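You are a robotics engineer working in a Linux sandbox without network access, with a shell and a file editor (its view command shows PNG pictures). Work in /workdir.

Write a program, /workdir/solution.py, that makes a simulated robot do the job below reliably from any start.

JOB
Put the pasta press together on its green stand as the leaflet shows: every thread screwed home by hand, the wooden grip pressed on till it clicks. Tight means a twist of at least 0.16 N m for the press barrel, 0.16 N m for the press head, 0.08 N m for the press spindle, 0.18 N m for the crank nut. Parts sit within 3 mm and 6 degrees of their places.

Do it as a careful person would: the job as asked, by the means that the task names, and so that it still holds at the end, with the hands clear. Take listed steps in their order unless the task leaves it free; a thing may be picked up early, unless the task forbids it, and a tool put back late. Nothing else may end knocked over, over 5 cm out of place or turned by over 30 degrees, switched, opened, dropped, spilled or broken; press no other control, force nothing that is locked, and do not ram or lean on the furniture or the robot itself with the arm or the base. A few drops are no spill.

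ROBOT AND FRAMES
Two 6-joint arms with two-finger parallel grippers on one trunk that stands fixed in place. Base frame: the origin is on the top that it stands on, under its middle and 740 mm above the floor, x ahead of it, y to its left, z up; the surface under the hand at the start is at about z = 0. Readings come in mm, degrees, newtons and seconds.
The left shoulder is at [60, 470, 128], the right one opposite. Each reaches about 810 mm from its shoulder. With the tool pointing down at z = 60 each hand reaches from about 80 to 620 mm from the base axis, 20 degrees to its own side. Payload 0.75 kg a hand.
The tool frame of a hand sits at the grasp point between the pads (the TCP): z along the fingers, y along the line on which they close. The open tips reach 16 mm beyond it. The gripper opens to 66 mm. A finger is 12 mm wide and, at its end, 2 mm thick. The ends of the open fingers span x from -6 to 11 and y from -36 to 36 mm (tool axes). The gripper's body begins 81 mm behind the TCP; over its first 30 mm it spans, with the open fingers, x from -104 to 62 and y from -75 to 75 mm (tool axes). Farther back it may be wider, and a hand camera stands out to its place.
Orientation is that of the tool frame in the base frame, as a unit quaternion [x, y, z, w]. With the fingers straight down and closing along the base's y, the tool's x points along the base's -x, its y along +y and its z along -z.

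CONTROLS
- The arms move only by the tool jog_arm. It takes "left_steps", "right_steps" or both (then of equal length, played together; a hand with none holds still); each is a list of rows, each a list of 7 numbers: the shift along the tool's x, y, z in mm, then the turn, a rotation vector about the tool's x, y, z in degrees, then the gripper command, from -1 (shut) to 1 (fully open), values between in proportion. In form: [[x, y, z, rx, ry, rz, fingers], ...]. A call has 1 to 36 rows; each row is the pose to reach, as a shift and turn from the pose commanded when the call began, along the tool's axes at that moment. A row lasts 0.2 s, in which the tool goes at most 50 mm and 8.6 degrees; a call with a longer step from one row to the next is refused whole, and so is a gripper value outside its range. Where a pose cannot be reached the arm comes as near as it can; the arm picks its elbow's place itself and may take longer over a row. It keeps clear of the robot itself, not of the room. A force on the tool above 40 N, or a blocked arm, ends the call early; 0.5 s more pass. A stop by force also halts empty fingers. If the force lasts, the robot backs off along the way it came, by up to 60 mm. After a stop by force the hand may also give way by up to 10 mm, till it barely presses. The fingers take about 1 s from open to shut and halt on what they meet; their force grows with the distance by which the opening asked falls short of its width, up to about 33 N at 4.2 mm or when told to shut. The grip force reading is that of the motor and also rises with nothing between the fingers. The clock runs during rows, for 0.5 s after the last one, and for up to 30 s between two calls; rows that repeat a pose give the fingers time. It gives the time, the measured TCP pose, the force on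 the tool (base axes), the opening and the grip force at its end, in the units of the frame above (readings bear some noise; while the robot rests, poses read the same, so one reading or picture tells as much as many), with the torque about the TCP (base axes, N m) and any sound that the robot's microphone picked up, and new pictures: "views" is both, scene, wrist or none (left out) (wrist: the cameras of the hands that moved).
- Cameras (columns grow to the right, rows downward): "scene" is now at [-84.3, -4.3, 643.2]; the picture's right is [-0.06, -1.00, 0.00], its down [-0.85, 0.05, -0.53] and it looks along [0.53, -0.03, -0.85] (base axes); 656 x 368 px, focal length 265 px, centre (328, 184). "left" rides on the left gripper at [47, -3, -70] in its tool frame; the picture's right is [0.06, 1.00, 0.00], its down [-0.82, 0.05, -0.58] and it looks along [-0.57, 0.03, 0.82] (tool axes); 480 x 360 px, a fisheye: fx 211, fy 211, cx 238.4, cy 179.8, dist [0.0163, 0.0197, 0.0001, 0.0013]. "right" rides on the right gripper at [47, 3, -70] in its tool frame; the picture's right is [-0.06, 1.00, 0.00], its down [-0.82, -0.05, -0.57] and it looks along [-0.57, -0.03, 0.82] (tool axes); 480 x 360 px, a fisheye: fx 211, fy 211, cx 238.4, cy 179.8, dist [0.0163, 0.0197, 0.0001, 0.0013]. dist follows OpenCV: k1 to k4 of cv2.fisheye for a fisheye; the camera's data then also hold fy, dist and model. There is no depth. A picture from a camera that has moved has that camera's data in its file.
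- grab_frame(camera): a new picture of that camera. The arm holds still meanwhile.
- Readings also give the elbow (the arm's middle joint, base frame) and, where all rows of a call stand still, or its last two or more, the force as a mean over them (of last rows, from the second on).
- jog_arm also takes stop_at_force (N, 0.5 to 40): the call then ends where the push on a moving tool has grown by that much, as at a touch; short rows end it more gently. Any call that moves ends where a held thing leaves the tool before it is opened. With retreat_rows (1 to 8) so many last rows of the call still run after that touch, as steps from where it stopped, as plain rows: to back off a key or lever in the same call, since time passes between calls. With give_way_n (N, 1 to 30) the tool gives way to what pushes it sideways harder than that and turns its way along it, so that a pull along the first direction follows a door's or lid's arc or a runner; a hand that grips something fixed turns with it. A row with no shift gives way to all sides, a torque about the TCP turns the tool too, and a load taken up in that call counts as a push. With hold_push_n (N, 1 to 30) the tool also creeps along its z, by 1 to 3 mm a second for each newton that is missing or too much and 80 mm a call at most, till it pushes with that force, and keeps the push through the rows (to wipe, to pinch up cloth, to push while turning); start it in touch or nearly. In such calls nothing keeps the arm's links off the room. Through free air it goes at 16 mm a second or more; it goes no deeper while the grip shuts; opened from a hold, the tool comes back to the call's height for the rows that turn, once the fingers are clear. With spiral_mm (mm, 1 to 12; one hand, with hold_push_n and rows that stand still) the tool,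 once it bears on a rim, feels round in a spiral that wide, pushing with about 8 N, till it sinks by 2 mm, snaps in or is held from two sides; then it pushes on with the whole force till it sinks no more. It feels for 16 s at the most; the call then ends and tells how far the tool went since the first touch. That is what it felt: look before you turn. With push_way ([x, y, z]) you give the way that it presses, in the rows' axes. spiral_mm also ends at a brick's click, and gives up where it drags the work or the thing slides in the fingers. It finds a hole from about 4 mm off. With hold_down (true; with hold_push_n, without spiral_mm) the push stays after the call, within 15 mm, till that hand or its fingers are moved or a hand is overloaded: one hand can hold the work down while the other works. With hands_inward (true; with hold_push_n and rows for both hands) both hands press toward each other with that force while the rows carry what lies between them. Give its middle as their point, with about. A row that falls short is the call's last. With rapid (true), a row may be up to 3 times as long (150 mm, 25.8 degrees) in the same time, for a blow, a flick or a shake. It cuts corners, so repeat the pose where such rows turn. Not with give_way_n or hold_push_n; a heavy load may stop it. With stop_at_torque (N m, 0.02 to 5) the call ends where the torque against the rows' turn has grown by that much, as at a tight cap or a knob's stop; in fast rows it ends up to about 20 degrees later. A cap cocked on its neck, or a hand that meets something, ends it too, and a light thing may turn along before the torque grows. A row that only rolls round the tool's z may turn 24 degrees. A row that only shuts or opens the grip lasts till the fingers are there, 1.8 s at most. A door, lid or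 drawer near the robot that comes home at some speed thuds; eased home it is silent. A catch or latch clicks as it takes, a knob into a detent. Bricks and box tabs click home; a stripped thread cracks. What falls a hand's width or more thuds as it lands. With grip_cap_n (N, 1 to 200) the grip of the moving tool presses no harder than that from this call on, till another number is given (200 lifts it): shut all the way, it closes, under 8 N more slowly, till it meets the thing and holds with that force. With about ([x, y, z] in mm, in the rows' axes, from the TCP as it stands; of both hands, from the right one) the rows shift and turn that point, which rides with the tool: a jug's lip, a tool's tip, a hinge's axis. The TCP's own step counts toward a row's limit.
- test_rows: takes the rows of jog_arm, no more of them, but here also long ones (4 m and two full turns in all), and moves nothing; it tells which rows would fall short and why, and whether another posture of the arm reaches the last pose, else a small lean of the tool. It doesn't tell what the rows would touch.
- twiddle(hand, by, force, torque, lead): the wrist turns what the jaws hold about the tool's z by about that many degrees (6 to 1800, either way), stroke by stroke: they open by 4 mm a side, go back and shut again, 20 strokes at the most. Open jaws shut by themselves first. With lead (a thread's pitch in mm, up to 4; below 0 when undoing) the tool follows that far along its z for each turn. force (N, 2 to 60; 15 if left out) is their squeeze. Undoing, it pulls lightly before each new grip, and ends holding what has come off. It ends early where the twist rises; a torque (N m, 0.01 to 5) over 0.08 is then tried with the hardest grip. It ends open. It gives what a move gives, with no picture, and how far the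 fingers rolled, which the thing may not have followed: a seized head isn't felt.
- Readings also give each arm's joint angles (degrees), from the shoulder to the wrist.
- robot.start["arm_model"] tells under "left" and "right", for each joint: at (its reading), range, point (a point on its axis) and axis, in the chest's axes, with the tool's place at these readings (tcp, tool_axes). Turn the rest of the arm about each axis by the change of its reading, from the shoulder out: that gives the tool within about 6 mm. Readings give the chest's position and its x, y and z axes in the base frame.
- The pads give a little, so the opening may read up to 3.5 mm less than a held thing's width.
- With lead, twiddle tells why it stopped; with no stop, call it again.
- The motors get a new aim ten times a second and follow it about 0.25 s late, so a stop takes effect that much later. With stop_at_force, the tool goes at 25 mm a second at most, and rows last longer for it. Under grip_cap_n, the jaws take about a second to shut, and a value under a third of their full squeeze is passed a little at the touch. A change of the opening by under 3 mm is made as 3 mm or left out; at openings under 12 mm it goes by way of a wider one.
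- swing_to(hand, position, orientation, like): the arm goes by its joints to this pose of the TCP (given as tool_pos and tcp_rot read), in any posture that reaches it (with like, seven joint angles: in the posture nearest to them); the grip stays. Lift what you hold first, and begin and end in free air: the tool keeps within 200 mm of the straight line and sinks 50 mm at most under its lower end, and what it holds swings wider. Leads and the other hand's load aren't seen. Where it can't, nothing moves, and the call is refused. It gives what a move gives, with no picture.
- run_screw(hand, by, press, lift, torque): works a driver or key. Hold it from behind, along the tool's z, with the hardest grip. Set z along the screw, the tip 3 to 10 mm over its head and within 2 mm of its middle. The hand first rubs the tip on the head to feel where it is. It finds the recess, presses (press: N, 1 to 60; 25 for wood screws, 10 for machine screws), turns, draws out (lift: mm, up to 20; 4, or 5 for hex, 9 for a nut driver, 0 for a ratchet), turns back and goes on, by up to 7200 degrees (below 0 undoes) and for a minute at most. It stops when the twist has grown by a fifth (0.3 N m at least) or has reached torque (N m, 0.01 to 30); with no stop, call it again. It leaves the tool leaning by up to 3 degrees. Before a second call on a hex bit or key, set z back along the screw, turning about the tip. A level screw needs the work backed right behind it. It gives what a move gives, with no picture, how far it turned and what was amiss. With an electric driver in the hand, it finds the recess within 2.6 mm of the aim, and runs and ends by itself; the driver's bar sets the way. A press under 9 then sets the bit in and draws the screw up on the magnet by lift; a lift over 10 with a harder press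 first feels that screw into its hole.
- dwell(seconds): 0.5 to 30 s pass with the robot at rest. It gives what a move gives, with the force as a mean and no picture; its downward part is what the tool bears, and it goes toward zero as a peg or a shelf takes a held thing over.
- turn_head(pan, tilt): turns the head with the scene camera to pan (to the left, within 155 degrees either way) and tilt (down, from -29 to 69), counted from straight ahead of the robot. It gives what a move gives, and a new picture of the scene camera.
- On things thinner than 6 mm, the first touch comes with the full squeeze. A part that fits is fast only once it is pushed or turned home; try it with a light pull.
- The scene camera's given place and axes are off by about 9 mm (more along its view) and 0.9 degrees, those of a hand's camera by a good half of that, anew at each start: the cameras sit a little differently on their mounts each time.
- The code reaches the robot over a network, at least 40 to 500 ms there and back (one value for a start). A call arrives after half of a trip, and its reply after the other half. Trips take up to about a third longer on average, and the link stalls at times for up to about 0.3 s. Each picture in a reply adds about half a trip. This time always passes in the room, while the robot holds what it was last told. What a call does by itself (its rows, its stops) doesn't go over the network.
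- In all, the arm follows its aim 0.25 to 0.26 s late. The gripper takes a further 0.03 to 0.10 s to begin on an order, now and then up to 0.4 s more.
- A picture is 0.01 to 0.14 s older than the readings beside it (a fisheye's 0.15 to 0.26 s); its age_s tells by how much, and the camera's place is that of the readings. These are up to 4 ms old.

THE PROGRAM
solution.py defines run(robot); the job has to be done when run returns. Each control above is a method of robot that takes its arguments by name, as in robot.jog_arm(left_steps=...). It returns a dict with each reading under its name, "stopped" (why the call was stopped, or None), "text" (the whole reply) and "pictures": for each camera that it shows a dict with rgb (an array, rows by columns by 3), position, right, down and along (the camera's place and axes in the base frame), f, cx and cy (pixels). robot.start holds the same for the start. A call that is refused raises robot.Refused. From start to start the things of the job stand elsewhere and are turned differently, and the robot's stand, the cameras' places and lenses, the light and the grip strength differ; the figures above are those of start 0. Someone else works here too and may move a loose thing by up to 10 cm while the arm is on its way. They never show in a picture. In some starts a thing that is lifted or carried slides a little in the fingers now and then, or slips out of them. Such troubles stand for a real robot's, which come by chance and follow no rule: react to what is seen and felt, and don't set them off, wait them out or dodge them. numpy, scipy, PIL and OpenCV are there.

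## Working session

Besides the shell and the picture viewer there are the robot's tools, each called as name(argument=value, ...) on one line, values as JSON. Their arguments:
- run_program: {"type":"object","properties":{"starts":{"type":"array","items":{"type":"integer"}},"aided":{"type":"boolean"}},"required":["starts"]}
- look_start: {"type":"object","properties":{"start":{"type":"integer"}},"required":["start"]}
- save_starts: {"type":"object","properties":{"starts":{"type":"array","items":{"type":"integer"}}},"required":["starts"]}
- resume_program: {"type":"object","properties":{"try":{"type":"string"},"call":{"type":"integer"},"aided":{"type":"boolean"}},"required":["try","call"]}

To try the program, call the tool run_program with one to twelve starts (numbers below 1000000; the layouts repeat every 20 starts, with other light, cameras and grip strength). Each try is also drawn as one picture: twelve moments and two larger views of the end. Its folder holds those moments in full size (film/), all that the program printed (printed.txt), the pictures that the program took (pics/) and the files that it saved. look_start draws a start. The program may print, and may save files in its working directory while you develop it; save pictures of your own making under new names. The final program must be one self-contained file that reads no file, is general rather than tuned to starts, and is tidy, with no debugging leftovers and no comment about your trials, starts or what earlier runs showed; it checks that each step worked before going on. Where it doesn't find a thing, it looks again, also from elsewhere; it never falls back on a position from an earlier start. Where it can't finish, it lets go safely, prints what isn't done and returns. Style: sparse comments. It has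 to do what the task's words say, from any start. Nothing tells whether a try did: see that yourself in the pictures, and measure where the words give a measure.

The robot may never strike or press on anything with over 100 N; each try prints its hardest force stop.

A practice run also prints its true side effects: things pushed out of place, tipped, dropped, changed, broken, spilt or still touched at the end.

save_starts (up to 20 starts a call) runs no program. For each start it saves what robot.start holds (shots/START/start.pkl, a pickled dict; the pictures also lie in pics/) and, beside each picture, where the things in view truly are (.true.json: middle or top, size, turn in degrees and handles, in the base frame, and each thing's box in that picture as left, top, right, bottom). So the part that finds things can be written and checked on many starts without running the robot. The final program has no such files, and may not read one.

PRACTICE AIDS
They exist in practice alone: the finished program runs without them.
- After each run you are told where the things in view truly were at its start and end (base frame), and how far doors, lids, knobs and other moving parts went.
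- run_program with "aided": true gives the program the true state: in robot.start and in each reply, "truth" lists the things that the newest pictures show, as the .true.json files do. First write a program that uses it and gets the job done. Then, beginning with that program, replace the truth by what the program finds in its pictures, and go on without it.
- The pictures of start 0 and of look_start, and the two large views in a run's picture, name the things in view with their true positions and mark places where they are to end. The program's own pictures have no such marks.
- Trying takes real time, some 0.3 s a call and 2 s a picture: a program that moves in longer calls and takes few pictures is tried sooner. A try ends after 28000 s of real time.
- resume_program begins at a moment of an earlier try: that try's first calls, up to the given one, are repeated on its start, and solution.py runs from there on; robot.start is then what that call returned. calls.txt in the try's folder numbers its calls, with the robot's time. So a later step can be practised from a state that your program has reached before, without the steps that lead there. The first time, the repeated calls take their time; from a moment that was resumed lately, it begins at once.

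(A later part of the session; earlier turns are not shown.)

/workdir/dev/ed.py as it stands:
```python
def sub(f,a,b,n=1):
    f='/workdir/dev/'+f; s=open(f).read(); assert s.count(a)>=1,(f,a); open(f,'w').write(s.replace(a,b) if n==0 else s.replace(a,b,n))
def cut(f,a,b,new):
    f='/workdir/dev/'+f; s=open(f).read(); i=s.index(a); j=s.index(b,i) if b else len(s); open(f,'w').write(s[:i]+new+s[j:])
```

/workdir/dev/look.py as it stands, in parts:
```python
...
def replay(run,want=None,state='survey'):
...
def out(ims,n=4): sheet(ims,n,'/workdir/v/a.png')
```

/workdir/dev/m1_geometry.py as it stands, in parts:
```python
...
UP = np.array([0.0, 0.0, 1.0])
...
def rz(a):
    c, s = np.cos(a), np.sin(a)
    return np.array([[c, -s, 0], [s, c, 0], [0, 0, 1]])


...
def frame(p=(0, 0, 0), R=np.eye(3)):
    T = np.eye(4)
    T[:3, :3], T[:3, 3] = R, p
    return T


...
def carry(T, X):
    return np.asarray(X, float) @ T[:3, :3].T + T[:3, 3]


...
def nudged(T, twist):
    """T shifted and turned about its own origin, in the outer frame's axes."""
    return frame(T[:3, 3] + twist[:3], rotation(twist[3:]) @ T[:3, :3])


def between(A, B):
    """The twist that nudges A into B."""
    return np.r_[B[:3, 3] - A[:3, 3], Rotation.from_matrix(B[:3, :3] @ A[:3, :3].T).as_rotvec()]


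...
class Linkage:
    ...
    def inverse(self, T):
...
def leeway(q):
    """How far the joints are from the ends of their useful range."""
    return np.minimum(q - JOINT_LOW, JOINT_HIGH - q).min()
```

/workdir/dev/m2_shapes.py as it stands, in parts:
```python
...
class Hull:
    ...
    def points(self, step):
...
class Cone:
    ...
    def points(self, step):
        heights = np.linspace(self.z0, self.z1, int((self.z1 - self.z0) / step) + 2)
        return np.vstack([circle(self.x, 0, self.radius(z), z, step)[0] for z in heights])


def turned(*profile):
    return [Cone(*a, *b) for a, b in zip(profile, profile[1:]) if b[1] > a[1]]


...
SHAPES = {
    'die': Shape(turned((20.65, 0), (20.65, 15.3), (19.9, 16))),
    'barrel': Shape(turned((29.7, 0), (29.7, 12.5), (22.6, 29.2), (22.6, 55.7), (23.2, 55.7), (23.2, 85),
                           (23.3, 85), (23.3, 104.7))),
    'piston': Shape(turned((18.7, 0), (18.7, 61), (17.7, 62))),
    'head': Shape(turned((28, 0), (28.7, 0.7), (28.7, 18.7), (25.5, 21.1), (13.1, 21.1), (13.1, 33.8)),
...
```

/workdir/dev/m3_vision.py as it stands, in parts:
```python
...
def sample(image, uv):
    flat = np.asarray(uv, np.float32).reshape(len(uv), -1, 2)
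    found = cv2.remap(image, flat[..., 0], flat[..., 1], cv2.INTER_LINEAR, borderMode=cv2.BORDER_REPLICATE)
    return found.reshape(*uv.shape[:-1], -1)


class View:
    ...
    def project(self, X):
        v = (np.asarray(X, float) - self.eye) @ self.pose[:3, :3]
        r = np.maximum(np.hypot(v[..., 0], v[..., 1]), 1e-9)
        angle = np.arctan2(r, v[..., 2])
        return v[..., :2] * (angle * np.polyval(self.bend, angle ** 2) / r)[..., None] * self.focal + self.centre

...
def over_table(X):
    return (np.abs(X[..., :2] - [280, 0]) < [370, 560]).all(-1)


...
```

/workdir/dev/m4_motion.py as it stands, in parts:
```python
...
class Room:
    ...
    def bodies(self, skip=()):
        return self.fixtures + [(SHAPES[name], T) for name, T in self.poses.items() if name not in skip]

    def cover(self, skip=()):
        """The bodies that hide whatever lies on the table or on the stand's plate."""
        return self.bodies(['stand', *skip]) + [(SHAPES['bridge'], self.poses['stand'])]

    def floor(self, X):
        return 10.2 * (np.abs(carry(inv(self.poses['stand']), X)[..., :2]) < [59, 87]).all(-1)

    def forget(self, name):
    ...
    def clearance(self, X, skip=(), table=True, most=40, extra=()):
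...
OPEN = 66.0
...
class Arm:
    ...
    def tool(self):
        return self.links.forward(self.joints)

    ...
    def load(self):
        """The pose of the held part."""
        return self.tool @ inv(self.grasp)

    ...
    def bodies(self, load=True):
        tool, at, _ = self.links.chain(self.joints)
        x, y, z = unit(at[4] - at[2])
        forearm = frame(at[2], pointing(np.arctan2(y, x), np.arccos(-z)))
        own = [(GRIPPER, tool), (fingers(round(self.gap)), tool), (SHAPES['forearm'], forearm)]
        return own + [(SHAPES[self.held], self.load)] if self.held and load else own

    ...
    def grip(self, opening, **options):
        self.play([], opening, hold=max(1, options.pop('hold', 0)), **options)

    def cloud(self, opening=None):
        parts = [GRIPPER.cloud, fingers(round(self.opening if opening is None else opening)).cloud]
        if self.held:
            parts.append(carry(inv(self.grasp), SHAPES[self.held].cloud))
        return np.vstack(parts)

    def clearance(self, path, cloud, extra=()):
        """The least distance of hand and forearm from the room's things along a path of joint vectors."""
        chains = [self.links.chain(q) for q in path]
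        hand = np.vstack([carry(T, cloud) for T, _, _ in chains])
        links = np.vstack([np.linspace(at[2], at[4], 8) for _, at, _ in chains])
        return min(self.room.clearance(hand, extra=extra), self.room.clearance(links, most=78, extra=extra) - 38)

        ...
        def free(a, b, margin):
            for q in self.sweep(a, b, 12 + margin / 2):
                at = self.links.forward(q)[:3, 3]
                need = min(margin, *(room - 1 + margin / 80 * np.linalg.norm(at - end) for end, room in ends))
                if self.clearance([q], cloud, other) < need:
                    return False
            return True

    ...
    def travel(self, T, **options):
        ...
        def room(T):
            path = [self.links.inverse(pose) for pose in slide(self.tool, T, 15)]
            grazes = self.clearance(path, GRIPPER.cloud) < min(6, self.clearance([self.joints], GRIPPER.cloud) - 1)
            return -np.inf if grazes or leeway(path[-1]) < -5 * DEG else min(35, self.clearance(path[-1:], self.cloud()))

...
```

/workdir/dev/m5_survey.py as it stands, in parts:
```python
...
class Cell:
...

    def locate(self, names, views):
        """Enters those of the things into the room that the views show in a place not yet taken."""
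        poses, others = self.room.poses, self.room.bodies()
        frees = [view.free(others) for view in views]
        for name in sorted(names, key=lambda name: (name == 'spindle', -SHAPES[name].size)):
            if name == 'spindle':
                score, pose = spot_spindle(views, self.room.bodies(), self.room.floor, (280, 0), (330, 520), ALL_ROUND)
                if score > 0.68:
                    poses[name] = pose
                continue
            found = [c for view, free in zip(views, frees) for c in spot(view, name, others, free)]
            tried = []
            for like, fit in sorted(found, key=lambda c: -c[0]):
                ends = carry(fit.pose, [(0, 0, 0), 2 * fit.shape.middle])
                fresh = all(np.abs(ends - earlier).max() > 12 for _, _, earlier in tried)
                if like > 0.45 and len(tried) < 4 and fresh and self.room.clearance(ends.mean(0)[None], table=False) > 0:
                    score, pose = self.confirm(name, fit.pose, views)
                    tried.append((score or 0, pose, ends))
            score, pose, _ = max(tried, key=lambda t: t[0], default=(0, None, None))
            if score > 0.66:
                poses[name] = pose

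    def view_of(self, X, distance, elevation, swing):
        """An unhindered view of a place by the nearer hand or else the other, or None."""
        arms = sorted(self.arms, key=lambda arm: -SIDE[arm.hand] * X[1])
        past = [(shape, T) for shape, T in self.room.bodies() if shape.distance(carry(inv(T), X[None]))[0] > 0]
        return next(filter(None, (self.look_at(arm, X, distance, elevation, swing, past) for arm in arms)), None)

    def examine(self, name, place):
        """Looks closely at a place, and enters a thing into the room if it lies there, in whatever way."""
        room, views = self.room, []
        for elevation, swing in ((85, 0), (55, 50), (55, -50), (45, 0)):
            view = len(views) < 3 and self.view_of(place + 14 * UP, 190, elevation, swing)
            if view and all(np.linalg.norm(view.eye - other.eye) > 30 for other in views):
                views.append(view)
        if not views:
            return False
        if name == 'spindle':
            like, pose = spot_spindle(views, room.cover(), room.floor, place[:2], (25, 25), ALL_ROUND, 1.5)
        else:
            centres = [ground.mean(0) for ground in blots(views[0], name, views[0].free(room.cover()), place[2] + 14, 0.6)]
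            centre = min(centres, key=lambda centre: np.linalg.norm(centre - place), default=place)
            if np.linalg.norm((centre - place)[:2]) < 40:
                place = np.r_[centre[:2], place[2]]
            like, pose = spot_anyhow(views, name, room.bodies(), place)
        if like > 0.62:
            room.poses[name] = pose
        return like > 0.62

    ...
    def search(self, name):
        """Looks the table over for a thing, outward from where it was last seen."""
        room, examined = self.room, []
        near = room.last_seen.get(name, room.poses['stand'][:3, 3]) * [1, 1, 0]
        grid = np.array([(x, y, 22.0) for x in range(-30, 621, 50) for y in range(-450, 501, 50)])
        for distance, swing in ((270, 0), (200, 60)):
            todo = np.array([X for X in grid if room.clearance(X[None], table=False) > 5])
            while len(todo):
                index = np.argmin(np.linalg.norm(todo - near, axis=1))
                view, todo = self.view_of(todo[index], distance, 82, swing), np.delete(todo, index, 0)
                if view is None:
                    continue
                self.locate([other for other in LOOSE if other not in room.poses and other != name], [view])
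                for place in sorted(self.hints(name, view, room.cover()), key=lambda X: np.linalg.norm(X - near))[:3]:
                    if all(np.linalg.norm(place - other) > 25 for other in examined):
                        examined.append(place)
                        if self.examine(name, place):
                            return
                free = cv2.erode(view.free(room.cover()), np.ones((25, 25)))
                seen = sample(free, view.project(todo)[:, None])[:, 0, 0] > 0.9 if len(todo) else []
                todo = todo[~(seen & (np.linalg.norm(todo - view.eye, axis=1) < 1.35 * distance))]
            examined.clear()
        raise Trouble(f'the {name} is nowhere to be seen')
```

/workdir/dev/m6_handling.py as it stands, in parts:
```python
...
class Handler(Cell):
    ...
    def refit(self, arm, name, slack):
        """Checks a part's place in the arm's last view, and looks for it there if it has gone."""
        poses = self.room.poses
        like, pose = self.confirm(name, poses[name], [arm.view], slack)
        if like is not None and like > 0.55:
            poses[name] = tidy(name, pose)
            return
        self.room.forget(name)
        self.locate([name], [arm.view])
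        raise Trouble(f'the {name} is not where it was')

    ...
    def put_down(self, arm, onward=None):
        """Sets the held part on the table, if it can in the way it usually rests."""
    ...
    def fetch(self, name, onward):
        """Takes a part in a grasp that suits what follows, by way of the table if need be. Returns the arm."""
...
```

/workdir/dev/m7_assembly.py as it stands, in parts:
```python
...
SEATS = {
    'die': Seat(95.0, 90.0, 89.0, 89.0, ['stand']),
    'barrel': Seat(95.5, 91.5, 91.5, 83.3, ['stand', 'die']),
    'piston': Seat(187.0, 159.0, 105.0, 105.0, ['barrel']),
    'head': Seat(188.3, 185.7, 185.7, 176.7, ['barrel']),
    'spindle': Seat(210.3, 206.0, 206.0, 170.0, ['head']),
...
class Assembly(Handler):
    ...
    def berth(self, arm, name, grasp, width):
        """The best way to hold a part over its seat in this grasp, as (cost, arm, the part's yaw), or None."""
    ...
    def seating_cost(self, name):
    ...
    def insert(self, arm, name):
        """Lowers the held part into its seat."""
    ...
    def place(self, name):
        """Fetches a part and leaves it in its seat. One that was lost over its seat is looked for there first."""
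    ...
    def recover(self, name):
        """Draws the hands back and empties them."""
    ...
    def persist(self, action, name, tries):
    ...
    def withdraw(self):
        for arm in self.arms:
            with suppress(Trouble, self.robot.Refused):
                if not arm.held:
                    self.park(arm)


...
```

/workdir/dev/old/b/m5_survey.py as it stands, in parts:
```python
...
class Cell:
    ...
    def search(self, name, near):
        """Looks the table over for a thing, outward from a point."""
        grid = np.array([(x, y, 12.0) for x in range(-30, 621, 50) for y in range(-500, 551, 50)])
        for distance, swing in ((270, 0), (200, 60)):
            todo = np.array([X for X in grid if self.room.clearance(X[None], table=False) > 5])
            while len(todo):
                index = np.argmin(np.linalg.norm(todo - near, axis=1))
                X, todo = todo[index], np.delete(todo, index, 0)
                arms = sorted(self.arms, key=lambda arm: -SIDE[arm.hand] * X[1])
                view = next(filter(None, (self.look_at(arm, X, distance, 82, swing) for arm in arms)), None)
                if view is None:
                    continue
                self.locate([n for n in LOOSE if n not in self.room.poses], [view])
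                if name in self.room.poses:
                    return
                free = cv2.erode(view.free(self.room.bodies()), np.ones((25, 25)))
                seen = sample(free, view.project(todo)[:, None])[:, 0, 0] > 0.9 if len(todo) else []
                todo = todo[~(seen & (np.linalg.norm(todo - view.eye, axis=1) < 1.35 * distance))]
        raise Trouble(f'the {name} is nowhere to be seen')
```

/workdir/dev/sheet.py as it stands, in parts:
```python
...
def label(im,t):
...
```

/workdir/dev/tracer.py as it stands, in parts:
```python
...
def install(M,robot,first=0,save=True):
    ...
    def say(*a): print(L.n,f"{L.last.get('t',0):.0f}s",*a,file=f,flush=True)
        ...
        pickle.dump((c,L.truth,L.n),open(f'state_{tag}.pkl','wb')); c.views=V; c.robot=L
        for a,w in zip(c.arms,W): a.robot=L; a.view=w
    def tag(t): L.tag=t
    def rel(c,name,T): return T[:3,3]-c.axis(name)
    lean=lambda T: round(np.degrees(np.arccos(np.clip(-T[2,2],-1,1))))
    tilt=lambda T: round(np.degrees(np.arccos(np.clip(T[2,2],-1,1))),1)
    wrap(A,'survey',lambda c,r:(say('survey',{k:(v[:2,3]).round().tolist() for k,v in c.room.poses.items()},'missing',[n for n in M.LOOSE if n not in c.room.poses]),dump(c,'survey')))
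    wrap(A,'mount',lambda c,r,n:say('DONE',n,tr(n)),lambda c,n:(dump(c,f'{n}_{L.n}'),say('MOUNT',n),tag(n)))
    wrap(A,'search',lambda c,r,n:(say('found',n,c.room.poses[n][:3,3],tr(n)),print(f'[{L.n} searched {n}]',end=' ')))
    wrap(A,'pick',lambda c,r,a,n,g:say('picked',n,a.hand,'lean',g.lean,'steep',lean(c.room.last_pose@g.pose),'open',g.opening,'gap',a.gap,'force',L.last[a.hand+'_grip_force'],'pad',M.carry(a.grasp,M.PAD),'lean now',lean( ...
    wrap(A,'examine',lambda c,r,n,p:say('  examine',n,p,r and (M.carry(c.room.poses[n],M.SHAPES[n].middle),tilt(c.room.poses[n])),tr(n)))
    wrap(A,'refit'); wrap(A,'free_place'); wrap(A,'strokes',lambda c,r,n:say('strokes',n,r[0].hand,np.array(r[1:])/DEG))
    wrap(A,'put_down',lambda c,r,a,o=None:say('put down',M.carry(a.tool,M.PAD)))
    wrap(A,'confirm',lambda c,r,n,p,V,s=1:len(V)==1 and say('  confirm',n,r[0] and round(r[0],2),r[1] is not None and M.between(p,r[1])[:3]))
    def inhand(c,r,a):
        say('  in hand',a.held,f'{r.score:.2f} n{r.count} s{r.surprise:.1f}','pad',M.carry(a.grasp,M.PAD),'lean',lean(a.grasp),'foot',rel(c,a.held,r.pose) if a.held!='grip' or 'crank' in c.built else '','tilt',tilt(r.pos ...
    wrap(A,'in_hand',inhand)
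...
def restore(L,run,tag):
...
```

```bash
cd /workdir; cut -c1-170 runs/039_start100/trace.txt; cat dev/look.py | head -40; ls runs/039_start100/pics | tr '\n' ' '
```

```text
23 75s pick die left [441.8 324.7   0.1] tilt 0.0 q [ 28.2  13.7 116.7 -22.9  37.   60.1]
24 80s   confirm die 0.95 [ 0.7  1.1 -0.4]
25 82s   confirm die 0.99 [-0.7  0.1  0.6]
30 87s   settle 4 [-0.3  0.3  0.3] 1.0 1.5
32 91s   in hand die 0.99 n117 s0.6 pad [ 0.2 -0.1 12.8] lean 20 foot [ 68.3 343.   53.1] tilt 0.8 F [ 0.7  0.  -4.6] true [417.0, 322.0, 61.0] y25 t0
32 91s picked die left lean 20 steep 20 open 58.6 gap 40.7 force 23.5 pad [ 0.2 -0.1 12.8] lean now 20
37 119s   in hand die 0.98 n118 s0.3 pad [ 0.4 -0.1 12.7] lean 20 foot [-147.5   21.8   49.7] tilt 0.5 F [-0.9  4.7 -1.1] true [203.0, 1.0, 58.0] y-50 t1
42 126s put down [201.3  15.9  63.8]
42 126s pick nut right [ 434.1 -316.4   -0.2] tilt 0.0 q [ 30.1  13.4 117.9 -23.9  36.7  62.9]
44 135s   confirm nut 0.95 [ 0.8 -0.5  0.9]
45 137s   confirm nut 0.02 [0. 0. 0.]
45 137s   confirm nut 0.93 [-0.6  0.3  0.4]
45 137s TROUBLE in refit : the nut is not where it was
47 140s pick piston left [286.6 238.7  -0.4] tilt 0.0 q [ 39.   -4.3 133.6  20.   36.  -50.8]
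49 147s   confirm piston 1.0 [-0.3  0.7 -0.4]
50 149s   confirm piston 1.0 [0.4 0.1 0.6]
56 155s   settle 4 [-0.1 -0.   0.2] 1.0 1.5
58 159s   in hand piston 0.93 n169 s1.1 pad [ 0.3 -1.9 44.2] lean 19 foot [-73.3 277.6  54.6] tilt 1.2 F [ 0.2 -0.1 -3.7] true [275.0, 256.0, 85.0] y-145 t0
58 159s picked piston left lean 20 steep 20 open 54.8 gap 36.9 force 24.3 pad [ 0.3 -1.9 44.2] lean now 19
62 183s   in hand piston 0.93 n174 s0.2 pad [ 0.4 -2.1 44.4] lean 18 foot [-226.    20.2   49.7] tilt 0.8 F [-0.6  5.3 -1.2] true [124.0, -2.0, 81.0] y-160 t1
66 190s put down [127.5  15.9  97.9]
66 190s pick head left [ 206.7 -122.7   -0.5] tilt 0.0 q [76.3 46.4 59.9 -0.5 53.7  1.5]
67 192s   confirm head 0.91 [-0.7 -0.1 -0.7]
68 195s   confirm head 0.83 [-0.2  0.7  0.3]
74 203s   in hand head 0.78 n290 s1.1 pad [-0.6  1.1 10.5] lean 20 foot [-152.4  -84.9   47.9] tilt 0.7 F [ 2.  -9.5 -4.3] true [199.0, -107.0, 66.0] y104 t0
74 203s picked head left lean 20 steep 20 open 66.0 gap 57.8 force 24.3 pad [-0.6  1.1 10.5] lean now 20
76 214s   in hand head 0.80 n289 s0.3 pad [-0.6  1.1 10.6] lean 20 foot [-145.1  -59.5   51.3] tilt 0.4 F [-2.4  7.5 -3.5] true [205.0, -81.0, 69.0] y58 t1
80 221s put down [217.  -63.   64.6]
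"""views of a traced run: cell,V=replay('035_start9'); V[call number]"""
import sys; sys.path.insert(0,'/workdir/dev')
from m7_assembly import *
from devtools import draw, sheet, NAME, true_pose
from logger import load
import pickle, glob
np.set_printoptions(precision=1, suppress=True, linewidth=170)
def replay(run,want=None,state='survey'):
    d='/workdir/runs/'+run; c=pickle.load(open(sorted(glob.glob(f'{d}/state_{state}*.pkl'))[0],'rb'))[0]; c.room.heard=''; V={}; truth={}
    for name,kw,r,t in load(d):
        if 't' in r:
            for a in c.arms: a.note(r)
        for x in r.get('truth') or []: truth[NAME[x['name']]]=x
        for h,p in (r.get('pictures') or {}).items():
            if h in SIDE and (want is None or kw['n'] in want): v=V[kw['n']]=View(c.arms[h=='right'],p); v.truth=dict(truth); v.tag=t
    return c,V
def crop(v,X,bodies=(),w=70,s=2.5,text='',h=None):
    h=h or w; u=v.project(X).clip([w,h],[480-w,360-h]); return draw(v,bodies,s,(u[0]-w,u[1]-h,u[0]+w,u[1]+h),text,flip=True)
def out(ims,n=4): sheet(ims,n,'/workdir/v/a.png')
035_left.json 035_left.png 037_left.json 037_left.png 038_left.json 038_left.png 047_left.json 047_left.png 050_left.json 050_left.png 051_right.json 051_right.png 054_left.json 054_left.png 060_left.json 060_left.png 063_right.json 063_right.png 065_right.json 065_right.png 070_left.json 070_left.png 071_left.json 071_left.png 080_left.json 080_left.png 081_left.json 081_left.png 083_right.json 083_right.png 086_left.json 086_left.png 091_left.json 091_left.png 092_left.json 092_left.png 093_left.json 093_left.png 100_left.json 100_left.png 101_left.json 101_left.png 103_left.json 103_left.png 107_left.json 107_left.png 
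```

```bash
cd /workdir/dev; python3 - <<'EOF'
from look import *
c,V=replay('039_start100',state='') if False else (None,None)
L=load('/workdir/runs/039_start100')
ims=[]
from sheet import label
for n,kw,r,tag in L:
    if tag.startswith('under'):
        for h,p in (r.get('pictures') or {}).items():
            ims.append(label(np.ascontiguousarray(cv2.resize(p['rgb'][40:240,130:350],None,fx=2.2,fy=2.2,interpolation=cv2.INTER_CUBIC)[::-1,::-1]),tag))
print(len(ims)); out(ims,3)
EOF
```

```text
2
```

View /workdir/v/a.png

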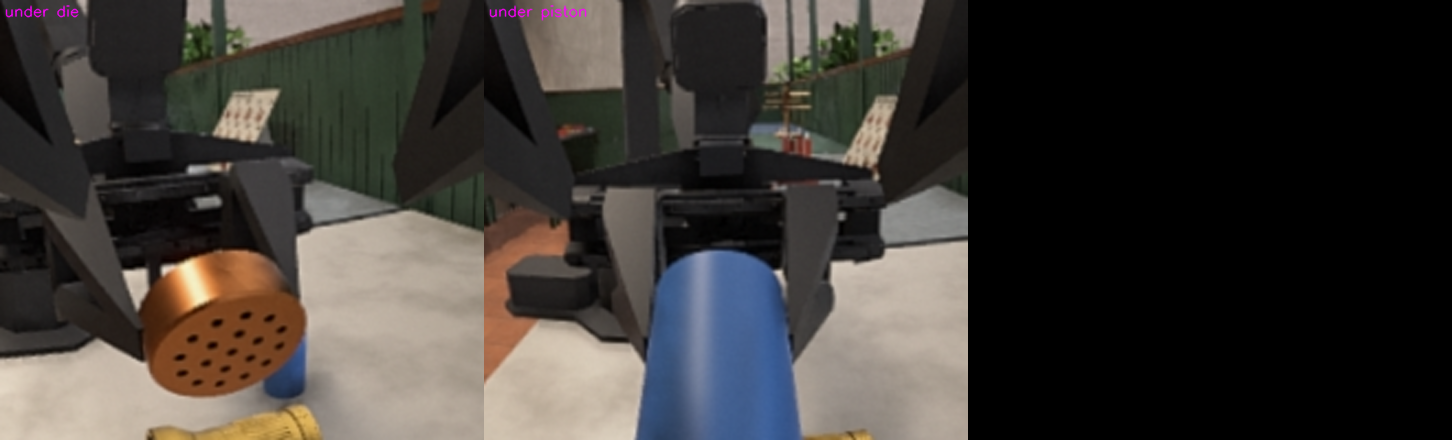

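```bash
cd /workdir/dev; python3 - <<'EOF'
from look import *
L=load('/workdir/runs/039_start100')
ims=[]
from sheet import label
def add(p,box,tag): ims.append(label(np.ascontiguousarray(cv2.resize(p['rgb'][box[1]:box[1]+140,box[0]:box[0]+140],None,fx=2.6,fy=2.6,interpolation=cv2.INTER_CUBIC)[::-1,::-1]),tag))
for n,kw,r,tag in L:
    for h,p in (r.get('pictures') or {}).items():
        if tag.startswith('under'): add(p,(175,0),tag)
        if kw['n'] in(25,50): add(p,(170,110 if kw['n']==25 else 130),str(kw['n']))
out(ims,4)
EOF
```

```text
(no output)
```

View /workdir/v/a.png

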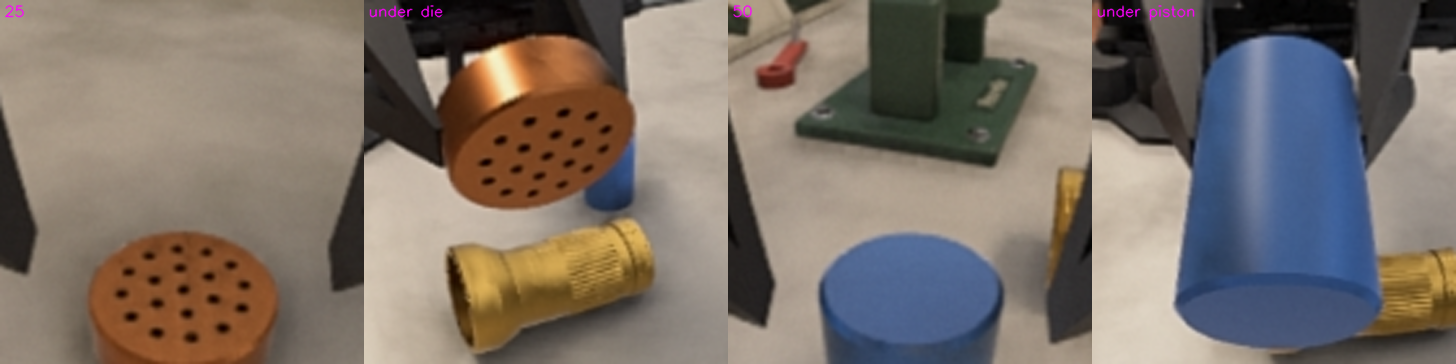

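```bash
cd /workdir/dev; python3 - <<'EOF'
import sys; sys.path.insert(0,'/workdir/dev')
from ed import *
f='m2_shapes.py'
sub(f,"turned((20.65, 0), (20.65, 15.3), (19.9, 16))","turned((19.9, 0), (20.65, 0.7), (20.65, 15.3), (19.9, 16))")
sub(f,"turned((18.7, 0), (18.7, 61), (17.7, 62))","turned((17.7, 0), (18.7, 1), (18.7, 61), (17.7, 62))")
EOF
cat > drop.py <<'EOF'
"""dev only: lets go of parts in mid-air to test search and regrasp"""
import sys; sys.path.insert(0, '/workdir/dev')
import m7_assembly as M, tracer as T
from m7_assembly import *
def go(robot,run,tag,names,seed=0,high=(40,260)):
    L=T.install(M,robot); c=T.restore(L,run,tag); rng=np.random.default_rng(seed); c.square=0.3
    axis=c.axis; c.axis=lambda n: axis(n if 'crank' in c.built else 'die')
    for name in names:
        n0=L.n; L.tag=name; L.say('CYCLE',name); t=L.truth[T.LONG[name]]
        try: arm=c.persist(lambda n:c.fetch(n,c.seating_cost(n)),name,5)
        except Trouble as e: print(f'\n{name} FAILED at {L.n}: {e}'); continue
        t=L.truth[T.LONG[name]]
        print(f'{name}:{L.n-n0}',end=' ')
        b=c.berth(arm,name,arm.grasp,arm.width)
        for k in range(30):
            u=rng.uniform(0,1); here=arm.load; there=frame(c.axis(name)+(SEATS[name].rim+24)*UP,rz(b[2] if b else 0))
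            P=nudged(here,between(here,there)*u); P[:2,3]+=rng.normal(0,15,2); P[2,3]=max(P[2,3],rng.uniform(*high)*rng.uniform(.3,1)); G=P@arm.grasp
            q=arm.links.inverse(G)
            if leeway(q)>0 and arm.clearance([q],arm.cloud())>15: break
        try: arm.travel(G)
        except Trouble: L.say('(slipped by itself)')
        if arm.held:
            arm.held=None; c.room.last_seen[name]=arm.tool[:3,3]; L.say('DROP',name,arm.tool[:3,3]); arm.grip(min(OPEN,arm.width+12))
        c.recover(name)
    for name in set(names):
        n0=L.n; L.tag=name; L.say('CYCLE',name)
        try:
            arm=c.persist(lambda n:c.fetch(n,c.seating_cost(n)),name,5); print(f'{name}:{L.n-n0}',end=' '); c.put_down(arm)
        except Trouble as e: print(f'\n{name} FAILED at {L.n}: {e}'); c.recover(name)
    c.withdraw()
EOF
cat > ../solution.py <<'EOF'
import sys; sys.path.insert(0, '/workdir/dev')
import drop
def run(robot): drop.go(robot,'038_start100','survey',['nut','head','crank','die','piston','barrel','grip','spindle']*2,1)
EOF
```

```text
(no output)
```

resume_program(try="038_start100", call=23, aided=true)

```text
start 100: the program crashed; ended at 935 s after 282 calls; force stops 0; side effects: press barrel was dropped, not set down; press nut was dropped, not set down; press piston was dropped, not set down; press head was dropped, not set down; press spindle was dropped, not set down; picture: runs/040_start100/film.png
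truly, at the start (base frame, mm): spaghetti die middle [434.0, 326.0, 8.0], turned 26.0 degrees; blue piston middle [279.0, 239.0, 31.0], turned -145.0 degrees; press crank middle [485.0, -53.0, 17.0], turned -72.0 degrees; press barrel middle [202.0, 147.0, 27.0], turned 4.0 degrees; press head middle [200.0, -122.0, 17.0], turned 103.0 degrees; press spindle middle [467.0, 89.0, 13.0], turned -24.0 degrees; crank nut middle [429.0, -314.0, 7.0], turned 126.0 degrees; wooden crank grip middle [187.0, -266.0, 12.0], turned 170.0 degrees; spindle holder middle [420.0, -170.0, 16.0], turned -90.0 degrees; pasta press leaflet middle [641.0, -103.0, 133.0], turned -88.0 degrees
truly, at the end (base frame, mm): spaghetti die middle [387.0, 174.0, 8.0], turned 7.0 degrees; blue piston middle [333.0, 126.0, 19.0], turned -55.0 degrees; press crank middle [138.0, 117.0, 17.0], turned -165.0 degrees; press barrel middle [481.0, 534.0, 27.0], turned 51.0 degrees; press head middle [260.0, -190.0, 21.0], turned -172.0 degrees; press spindle middle [185.0, 264.0, 13.0], turned 178.0 degrees; crank nut middle [401.0, -170.0, 39.0], turned 123.0 degrees; wooden crank grip middle [318.0, -196.0, 11.0], turned -17.0 degrees; spindle holder middle [420.0, -170.0, 16.0], turned -90.0 degrees
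nut:8 [38 refit: the head is not where it was] [42 refit: the head is not where it was] head:14 crank:25 die:8 piston:6 [110 refit: the barrel is not where it was] barrel:12 grip:7 spindle:26 Traceback (most recent call last):
  File "<frozen runpy>", line 203, in _run_module_as_main
  File "<frozen runpy>", line 88, in _run_code
  File "solution.py", line 3, in run
    def run(robot): drop.go(robot,'038_start100','survey',['nut','head','crank','die','piston','barrel','grip','spindle']*2,1)
                    ~~~~~~~^^^^^^^^^^^^^^^^^^^^^^^^^^^^^^^^^^^^^^^^^^^^^^^^^^^^^^^^^^^^^^^^^^^^^^^^^^^^^^^^^^^^^^^^^^^^^^^^^^^
  File "/workdir/dev/drop.py", line 10, in go
    try: arm=c.persist(lambda n:c.fetch(n,c.seating_cost(n)),name,5)
             ~~~~~~~~~^^^^^^^^^^^^^^^^^^^^^^^^^^^^^^^^^^^^^^^^^^^^^^
  File "/workdir/dev/m7_assembly.py", line 377, in persist
    return action(name)
  File "/workdir/dev/drop.py", line 10, in <lambda>
    try: arm=c.persist(lambda n:c.fetch(n,c.seating_cost(n)),name,5)
                                ~~~~~~~^^^^^^^^^^^^^^^^^^^^^
  File "/workdir/dev/m6_handling.py", line 277, in fetch
    pose = self.resting(name)
  File "/workdir/dev/m6_handling.py", line 262, in resting
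    self.search(name)
    ~~~~~~~~~~~^^^^^^
  File "/workdir/dev/tracer.py", line 19, in new
    try: r=old(self,*a,**k)
           ~~~^^^^^^^^^^^^^
  File "/workdir/dev/m5_survey.py", line 202, in search
    todo = todo[~(seen & (np.linalg.norm(todo - view.eye, axis=1) < 1.35 * distance))]
                  ~~~~~^~~~~~~~~~~~~~~~~~~~~~~~~~~~~~~~~~~~~~~~~~~~~~~~~~~~~~~~~~~~~
TypeError: ufunc 'bitwise_and' not supported for the input types, and the inputs could not be safely coerced to any supported types according to the casting rule ''safe''
```

```bash
cd /workdir; grep -vE "settle|in hand|text" runs/040_start100/trace.txt | cut -c1-175 | sed -n 1,75p
```

```text
23 75s CYCLE nut
23 75s pick nut right [ 434.1 -316.4   -0.2] tilt 0.0 q [ 12.2  15.1 117.   34.7  41.4 -87.9]
25 85s   confirm nut 0.96 [ 0.9 -1.1  1. ]
26 87s   confirm nut 0.94 [-0.2 -1.1  1.1]
31 94s picked nut right lean 25 steep 25 open 42 gap 25.1 force 24.3 pad [-0.1  0.   9.5] lean now 24
32 97s DROP nut [ 403.4 -172.4  187.1]
36 104s CYCLE head
36 104s pick head left [ 206.7 -122.7   -0.5] tilt 0.0 q [76.3 43.1 67.5 -0.8 44.4  1.8]
38 114s   confirm head 0.03 [0. 0. 0.]
38 114s   confirm head 0.95 [ 0.2 -0.2 -0.2]
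38 114s TROUBLE in refit : the head is not where it was
40 116s pick head right [ 264.6 -157.2   -0.5] tilt 0.0 q [ 61.6   9.6 122.3 -13.3  36.   41.6]
42 126s   confirm head 0.1 [0. 0. 0.]
42 126s   confirm head 0.91 [ 0.1  0.  -0.2]
42 126s TROUBLE in refit : the head is not where it was
44 130s pick head right [ 292.7 -173.8   -0.8] tilt 0.0 q [ 56.    9.7 122.3 -11.4  35.1  34.6]
45 132s   confirm head 0.9 [-0.2  0.2 -0. ]
46 134s   confirm head 0.83 [-0.1 -0.4  0.5]
50 140s picked head right lean 15 steep 15 open 66.0 gap 55.9 force 23.6 pad [-1.  -0.3  9.5] lean now 15
51 143s DROP head [ 301.1 -106.4  134.1]
55 151s CYCLE crank
55 151s pick crank right [481.3 -19.8  -0.4] tilt 0.0 q [ 37.   53.4  46.5  19.7  74.3 -75.8]
56 155s   confirm crank 0.97 [-0.7  0.1 -0.9]
57 157s   confirm crank 0.97 [-0.3  0.2  0.2]
68 169s picked crank right lean 20 steep 20 open 35.5 gap 17.5 force 24.4 pad [48.3 -0.2  8.7] lean now 19
73 183s put down [237.  -13.9  61.3]
73 183s pick crank right [179.7  19.5   0.6] tilt 0.0 q [ 84.6  45.2  65.1 -27.2  83.9 120.9]
74 190s   confirm crank 0.92 [-0.6 -0.5 -1.8]
75 192s   confirm crank 0.94 [ 0.6 -0.6 -1.2]
80 200s picked crank right lean 30 steep 30 open 35.5 gap 17.5 force 23.6 pad [25.1  0.2  8.9] lean now 29
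81 202s DROP crank [335.5 -16.5 221.4]
85 211s CYCLE die
85 211s pick die left [441.8 324.7   0.1] tilt 0.0 q [ 20.3  13.3 115.9   4.3  36.  -12.8]
87 218s   confirm die 0.94 [ 0.4  1.1 -0.2]
88 220s   confirm die 0.96 [-0.3  0.4  0.6]
93 228s picked die left lean 15 steep 15 open 58.6 gap 40.7 force 24.0 pad [ 0.2 -0.3 12.5] lean now 15
94 230s DROP die [395.5 167.7 105.1]
98 238s CYCLE piston
98 238s pick piston left [286.6 238.7  -0.4] tilt 0.0 q [  32.7   16.6  108.4   22.3   77.2 -141.6]
99 243s   confirm piston 1.0 [-0.5  0.9  0.2]
99 243s   confirm barrel 0.58 [ 0.1  0.1 -0.2]
99 243s   confirm die 0.98 [0.  0.  0.1]
100 245s   confirm piston 1.0 [0.4 0.3 0.1]
104 252s picked piston left lean 30 steep 30 open 54.8 gap 36.9 force 23.3 pad [-1.  -0.  45.6] lean now 29
105 255s DROP piston [341.   70.4 303.1]
109 263s CYCLE barrel
109 263s pick barrel left [156.7 143.4  30. ] tilt 94.0 q [ 50.3  24.6 103.1  27.9  75.6  41.5]
110 267s   confirm barrel 0.13 [0. 0. 0.]
110 267s   confirm barrel 0.96 [-0.   0.  -0.1]
110 267s TROUBLE in refit : the barrel is not where it was
112 270s pick barrel left [155.9 164.   29.4] tilt 94.1 q [ 49.2  23.2 105.7  26.5  75.9  38.2]
113 272s   confirm barrel 0.97 [-0.2 -0.2  0. ]
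113 272s   confirm crank 0.7 [-0.1 -0.2 -0.3]
114 275s   confirm barrel 0.95 [0.4 0.3 0.6]
121 284s picked barrel left lean 60 steep 34 open 62 gap 43.7 force 23.9 pad [ 7.6  0.1 49.4] lean now 60
122 287s DROP barrel [342.3  51.2 186.7]
126 294s CYCLE grip
126 294s pick grip right [ 166.9 -261.6    8. ] tilt 83.6 q [ 35.8  12.2 126.7  25.4  68.   30.6]
128 302s   confirm grip 0.99 [ 0.7 -0.9 -0.1]
129 304s   confirm grip 0.91 [ 0.1 -0.1 -0. ]
133 311s picked grip right lean 50 steep 34 open 41.2 gap 23.6 force 23.8 pad [ 5.1  0.1 36.1] lean now 50
134 315s DROP grip [358.5 -49.4 310.9]
138 323s CYCLE spindle
138 323s pick spindle left [512.4  70.9  12.5] tilt 90.0 q [44.5 41.7 67.2 -4.  61.8 22.1]
140 332s   confirm spindle 0.83 [ 1.7 -0.9  0. ]
141 334s   confirm spindle 0.77 [0.7 0.1 0. ]
145 341s picked spindle left lean 80 steep 10 open 42.2 gap 23.9 force 23.9 pad [ 3.6  0.2 48. ] lean now 78
151 354s put down [192.3   9.9  62.1]
151 354s pick spindle right [247.2 -21.5  12.5] tilt 90.0 q [ 86.1  47.4  63.6 -31.1  86.7 -57.1]
153 365s   confirm spindle 0.77 [5.9 6.3 0. ]
154 368s   confirm spindle 0.67 [-2.8  0.1  0. ]
164 380s picked spindle right lean 55 steep 35 open 42.2 gap 23.9 force 24.3 pad [ 1.8  0.2 52.3] lean now 55
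165 383s DROP spindle [276.9   1.  216.2]
169 391s CYCLE nut
170 394s   confirm grip 0.94 [-0.   0.1 -0. ]
```

```bash
cd /workdir; grep -vE "settle|in hand|text" runs/040_start100/trace.txt | cut -c1-150 | sed -n 76,140p | awk '!/confirm/ || c++<12'; grep -c . runs/040_start100/calls.txt
```

```text
170 394s   confirm grip 0.69 [-0.3  0.1  0. ]
174 408s   confirm head 0.69 [ 0.1 -0.1  0. ]
180 434s   confirm piston 0.49 [ 0.   0.  -0.1]
189 465s   confirm piston 0.49 [ 0.1  0.1 -0.1]
194 484s   examine nut [ 255.4 -155.5    0. ] False true [401.0, -170.0, 39.0] y123 t0
200 509s   examine nut [ 274.1 -234.5    0. ] False true [401.0, -170.0, 39.0] y123 t0
204 523s   confirm piston 0.52 [ 0.   0.  -0.1]
222 600s   examine nut [ 298.7 -221.4    0. ] False true [401.0, -170.0, 39.0] y123 t0
230 641s   examine nut [ 320.9 -154.5    0. ] False true [401.0, -170.0, 39.0] y123 t0
235 657s   confirm barrel 0.48 [1.1 0.5 0. ]
241 686s   confirm barrel 0.98 [ 0.1 -0.  -0.1]
241 686s   confirm barrel 0.53 [ 0.2  0.  -0.2]
246 705s   examine nut [ 227.9 -185.4    0. ] False true [401.0, -170.0, 39.0] y123 t0
257 742s   examine nut [ 371.6 -155.8    0. ] False true [401.0, -170.0, 39.0] y123 t0
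260 754s   examine nut [ 204.7 -169.9    0. ] False true [401.0, -170.0, 39.0] y123 t0
271 804s   examine nut [ 268.2 -155.6    0. ] False true [401.0, -170.0, 39.0] y123 t0
282 847s   confirm piston 0.52 [0.3 0.3 0.1]
305
```

View /workdir/runs/040_start100/film.png

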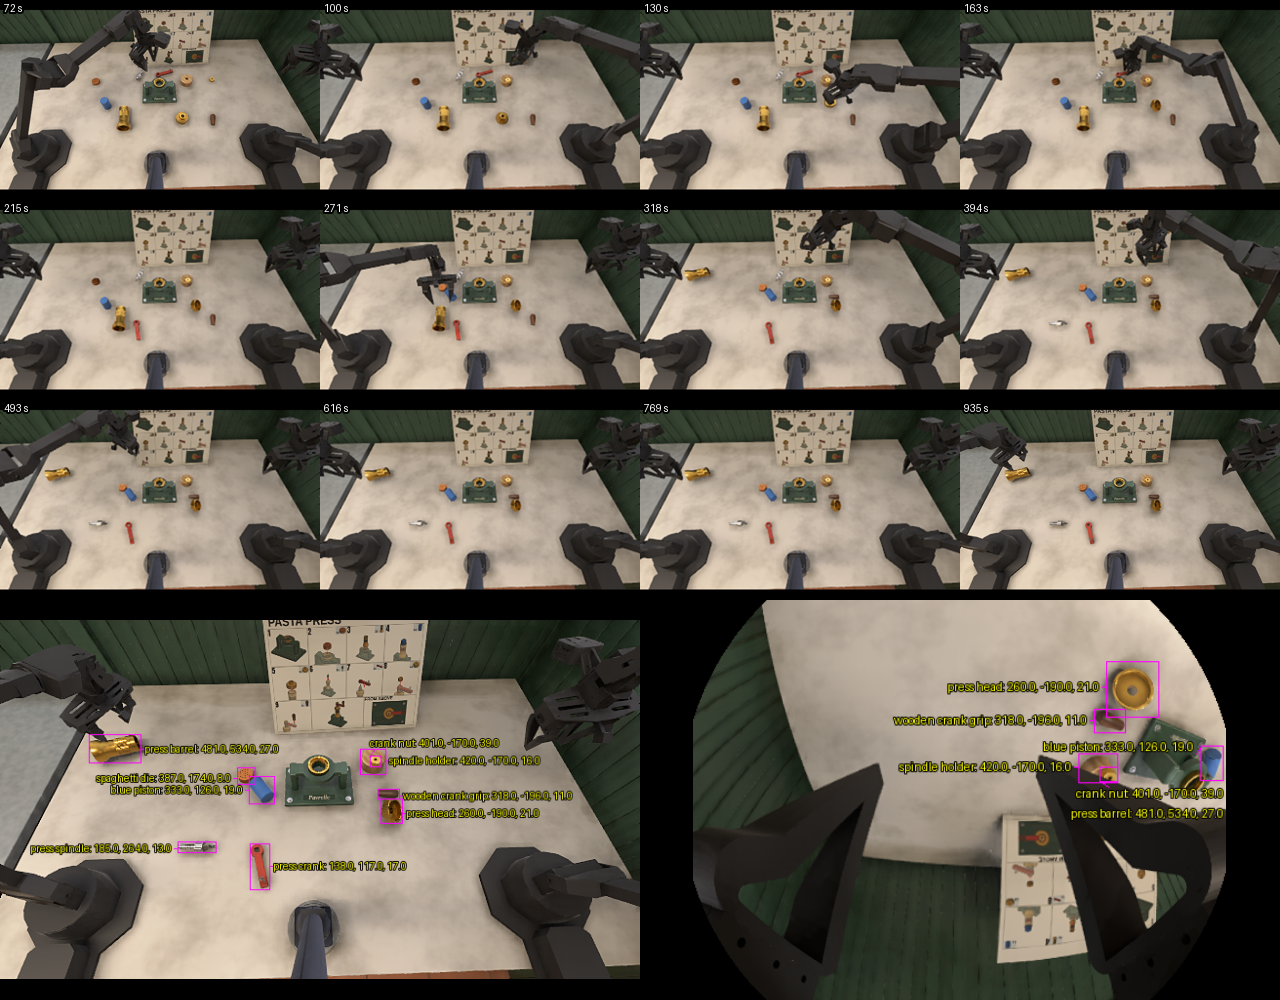

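```bash
cd /workdir/dev; python3 - <<'EOF'
import sys; sys.path.insert(0,'/workdir/dev')
from ed import *
f='m4_motion.py'
sub(f,'''        return 10.2 * (np.abs(carry(inv(self.poses['stand']), X)[..., :2]) < [59, 87]).all(-1)
''','''        """The height of the table, the stand's plate or the holder under these points."""
        plate = (np.abs(carry(inv(self.poses['stand']), X)[..., :2]) < [59, 87]).all(-1)
        holder = 'holder' in self.poses and np.linalg.norm((X - self.poses['holder'][:3, 3])[..., :2], axis=-1) < 31
        return 10.2 * plate + 32.0 * holder
''')
sub(f,'''"""The bodies that hide whatever lies on the table or on the stand's plate."""
        return self.bodies(['stand', *skip])''','''"""The bodies that hide whatever lies on a floor."""
        return self.bodies(['stand', 'holder', *skip])''')
f='m5_survey.py'
sub(f,"def locate(self, names, views):","def locate(self, names, views, least=0.66):")
sub(f,"if score > 0.66:","if score > least:")
sub(f,'''                if view is None:
                    continue
''','''                if view is None:
                    continue
''')
sub(f,'''                free = cv2.erode(view.free(room.cover()), np.ones((25, 25)))
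                seen = sample(free, view.project(todo)[:, None])[:, 0, 0] > 0.9 if len(todo) else []
                todo = todo[~(seen & (np.linalg.norm(todo - view.eye, axis=1) < 1.35 * distance))]
''','''                free = cv2.erode(view.free(room.cover()), np.ones((25, 25)))
                seen = sample(free, view.project(grid)[:, None])[:, 0, 0] > 0.9
                todo &= ~seen | (np.linalg.norm(grid - view.eye, axis=1) > 1.35 * distance)
''')
sub(f,'''            todo = np.array([X for X in grid if room.clearance(X[None], table=False) > 5])
            while len(todo):
                index = np.argmin(np.linalg.norm(todo - near, axis=1))
                view, todo = self.view_of(todo[index], distance, 82, swing), np.delete(todo, index, 0)
''','''            todo = np.array([room.clearance(X[None], ['holder'], table=False) > 5 for X in grid])
            while todo.any():
                index = np.argmin(np.linalg.norm(grid - near, axis=1) + 1e6 * ~todo)
                view, todo[index] = self.view_of(grid[index], distance, 82, swing), False
''')
sub(f,"for y in range(-450, 501, 50)])","for y in range(-500, 551, 50)])")
sub(f,'''                place = np.r_[centre[:2], place[2]]
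''','''                place = np.r_[centre[:2], room.floor(centre) if place[2] < 40 else place[2]]
''')
sub('m3_vision.py',"< [370, 560]","< [370, 590]")
sub('m6_handling.py',"self.locate([name], [arm.view])\n        raise","self.locate([name], [arm.view], 0.82)\n        raise")
EOF
cat > drop.py <<'EOF'
"""dev only: lets go of parts in mid-air to test search and regrasp"""
import sys; sys.path.insert(0, '/workdir/dev')
import m7_assembly as M, tracer as T
from m7_assembly import *
def go(robot,run,tag,names,seed=0,times=3,high=(40,260)):
    L=T.install(M,robot); c=T.restore(L,run,tag); rng=np.random.default_rng(seed); c.square=0.3
    axis=c.axis; c.axis=lambda n: axis(n if 'crank' in c.built else 'die')
    for name in names:
        print(f'\n{name}',end=' ')
        for k in range(times+1):
            n0=L.n; L.tag=name; L.say('CYCLE',name)
            try: arm=c.persist(lambda n:c.fetch(n,c.seating_cost(n)),name,5)
            except Trouble as e: print(f'FAILED at {L.n}: {e}'); break
            print(f'{L.n-n0}',end=' ')
            if k==times:
                try: c.put_down(arm)
                except Trouble: c.recover(name)
                break
            b=c.berth(arm,name,arm.grasp,arm.width)
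            for k in range(30):
                u=rng.uniform(0,1); here=arm.load; there=frame(c.axis(name)+(SEATS[name].rim+24)*UP,rz(b[2] if b else 0))
                P=nudged(here,between(here,there)*u); P[:2,3]+=rng.normal(0,15,2); P[2,3]=max(P[2,3],rng.uniform(*high)*rng.uniform(.3,1)); G=P@arm.grasp
                q=arm.links.inverse(G)
                if leeway(q)>0 and arm.clearance([q],arm.cloud())>15: break
            try: arm.travel(G)
            except Trouble: L.say('(slipped by itself)')
            if arm.held:
                arm.held=None; c.room.last_seen[name]=arm.tool[:3,3]; L.say('DROP',name,arm.tool[:3,3]); arm.grip(min(OPEN,arm.width+12))
            c.recover(name)
    c.withdraw()
EOF
sed -i "s/,print(f'\[{L.n} searched {n}\]',end=' ')))/,print(f'[{L.n} found {n} t{tilt(c.room.poses[n]):.0f}]',end=' ')))/" tracer.py
cat > ../solution.py <<'EOF'
import sys; sys.path.insert(0, '/workdir/dev')
import drop
def run(robot): drop.go(robot,'038_start100','survey',['nut','head','crank','piston','die','grip','spindle','barrel'],2)
EOF
```

```text
(no output)
```

resume_program(try="038_start100", call=23, aided=true)

```text
start 100: the program ran to its end; ended at 1819 s after 688 calls; force stops 0; side effects: press barrel was dropped, not set down; press crank was dropped, not set down; press nut was dropped, not set down; press piston was dropped, not set down; press head was dropped, not set down; press die was dropped, not set down; picture: runs/041_start100/film.png
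truly, at the start (base frame, mm): spaghetti die middle [434.0, 326.0, 8.0], turned 26.0 degrees; blue piston middle [279.0, 239.0, 31.0], turned -145.0 degrees; press crank middle [485.0, -53.0, 17.0], turned -72.0 degrees; press barrel middle [202.0, 147.0, 27.0], turned 4.0 degrees; press head middle [200.0, -122.0, 17.0], turned 103.0 degrees; press spindle middle [467.0, 89.0, 13.0], turned -24.0 degrees; crank nut middle [429.0, -314.0, 7.0], turned 126.0 degrees; wooden crank grip middle [187.0, -266.0, 12.0], turned 170.0 degrees; spindle holder middle [420.0, -170.0, 16.0], turned -90.0 degrees; pasta press leaflet middle [641.0, -103.0, 133.0], turned -88.0 degrees
truly, at the end (base frame, mm): 

nut 12 [44 found nut t1] [46 refit: the nut is not where it was] 14 [64 found nut t1] 16 [84 found nut t3] 12 
head 11 [119 found head t179] [137 refit: the head is not where it was] [144 found head t132] [164 refit: the head is not where it was] [171 found head t178] 92 [215 found head t179] [229 refit: the head is not where it was] 29 [250 found head t178] [265 refit: the head is not where it was] 31 
crank 20 [312 found crank t31] FAILED at 322: no hand can take the crank where it lies

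piston 7 [338 found piston t89] 11 [395 found piston t1] 51 [410 found piston t89] 23 
die 6 [449 found die t2] 11 [466 found die t0] 11 [481 found die t4] 11 
grip [497 refit: the grip is not where it was] [509 found grip t83] 23 [526 found grip t83] 12 [543 found grip t82] 25 [581 found grip t83] 32 
spindle [608 refit: the spindle is not where it was] [615 found spindle t90] 23 [643 found spindle t90] FAILED at 653: no hand can take the spindle where it lies

barrel 6 [668 found barrel t94] 11 [684 found barrel t94] 10 [699 found barrel t94] 9
```

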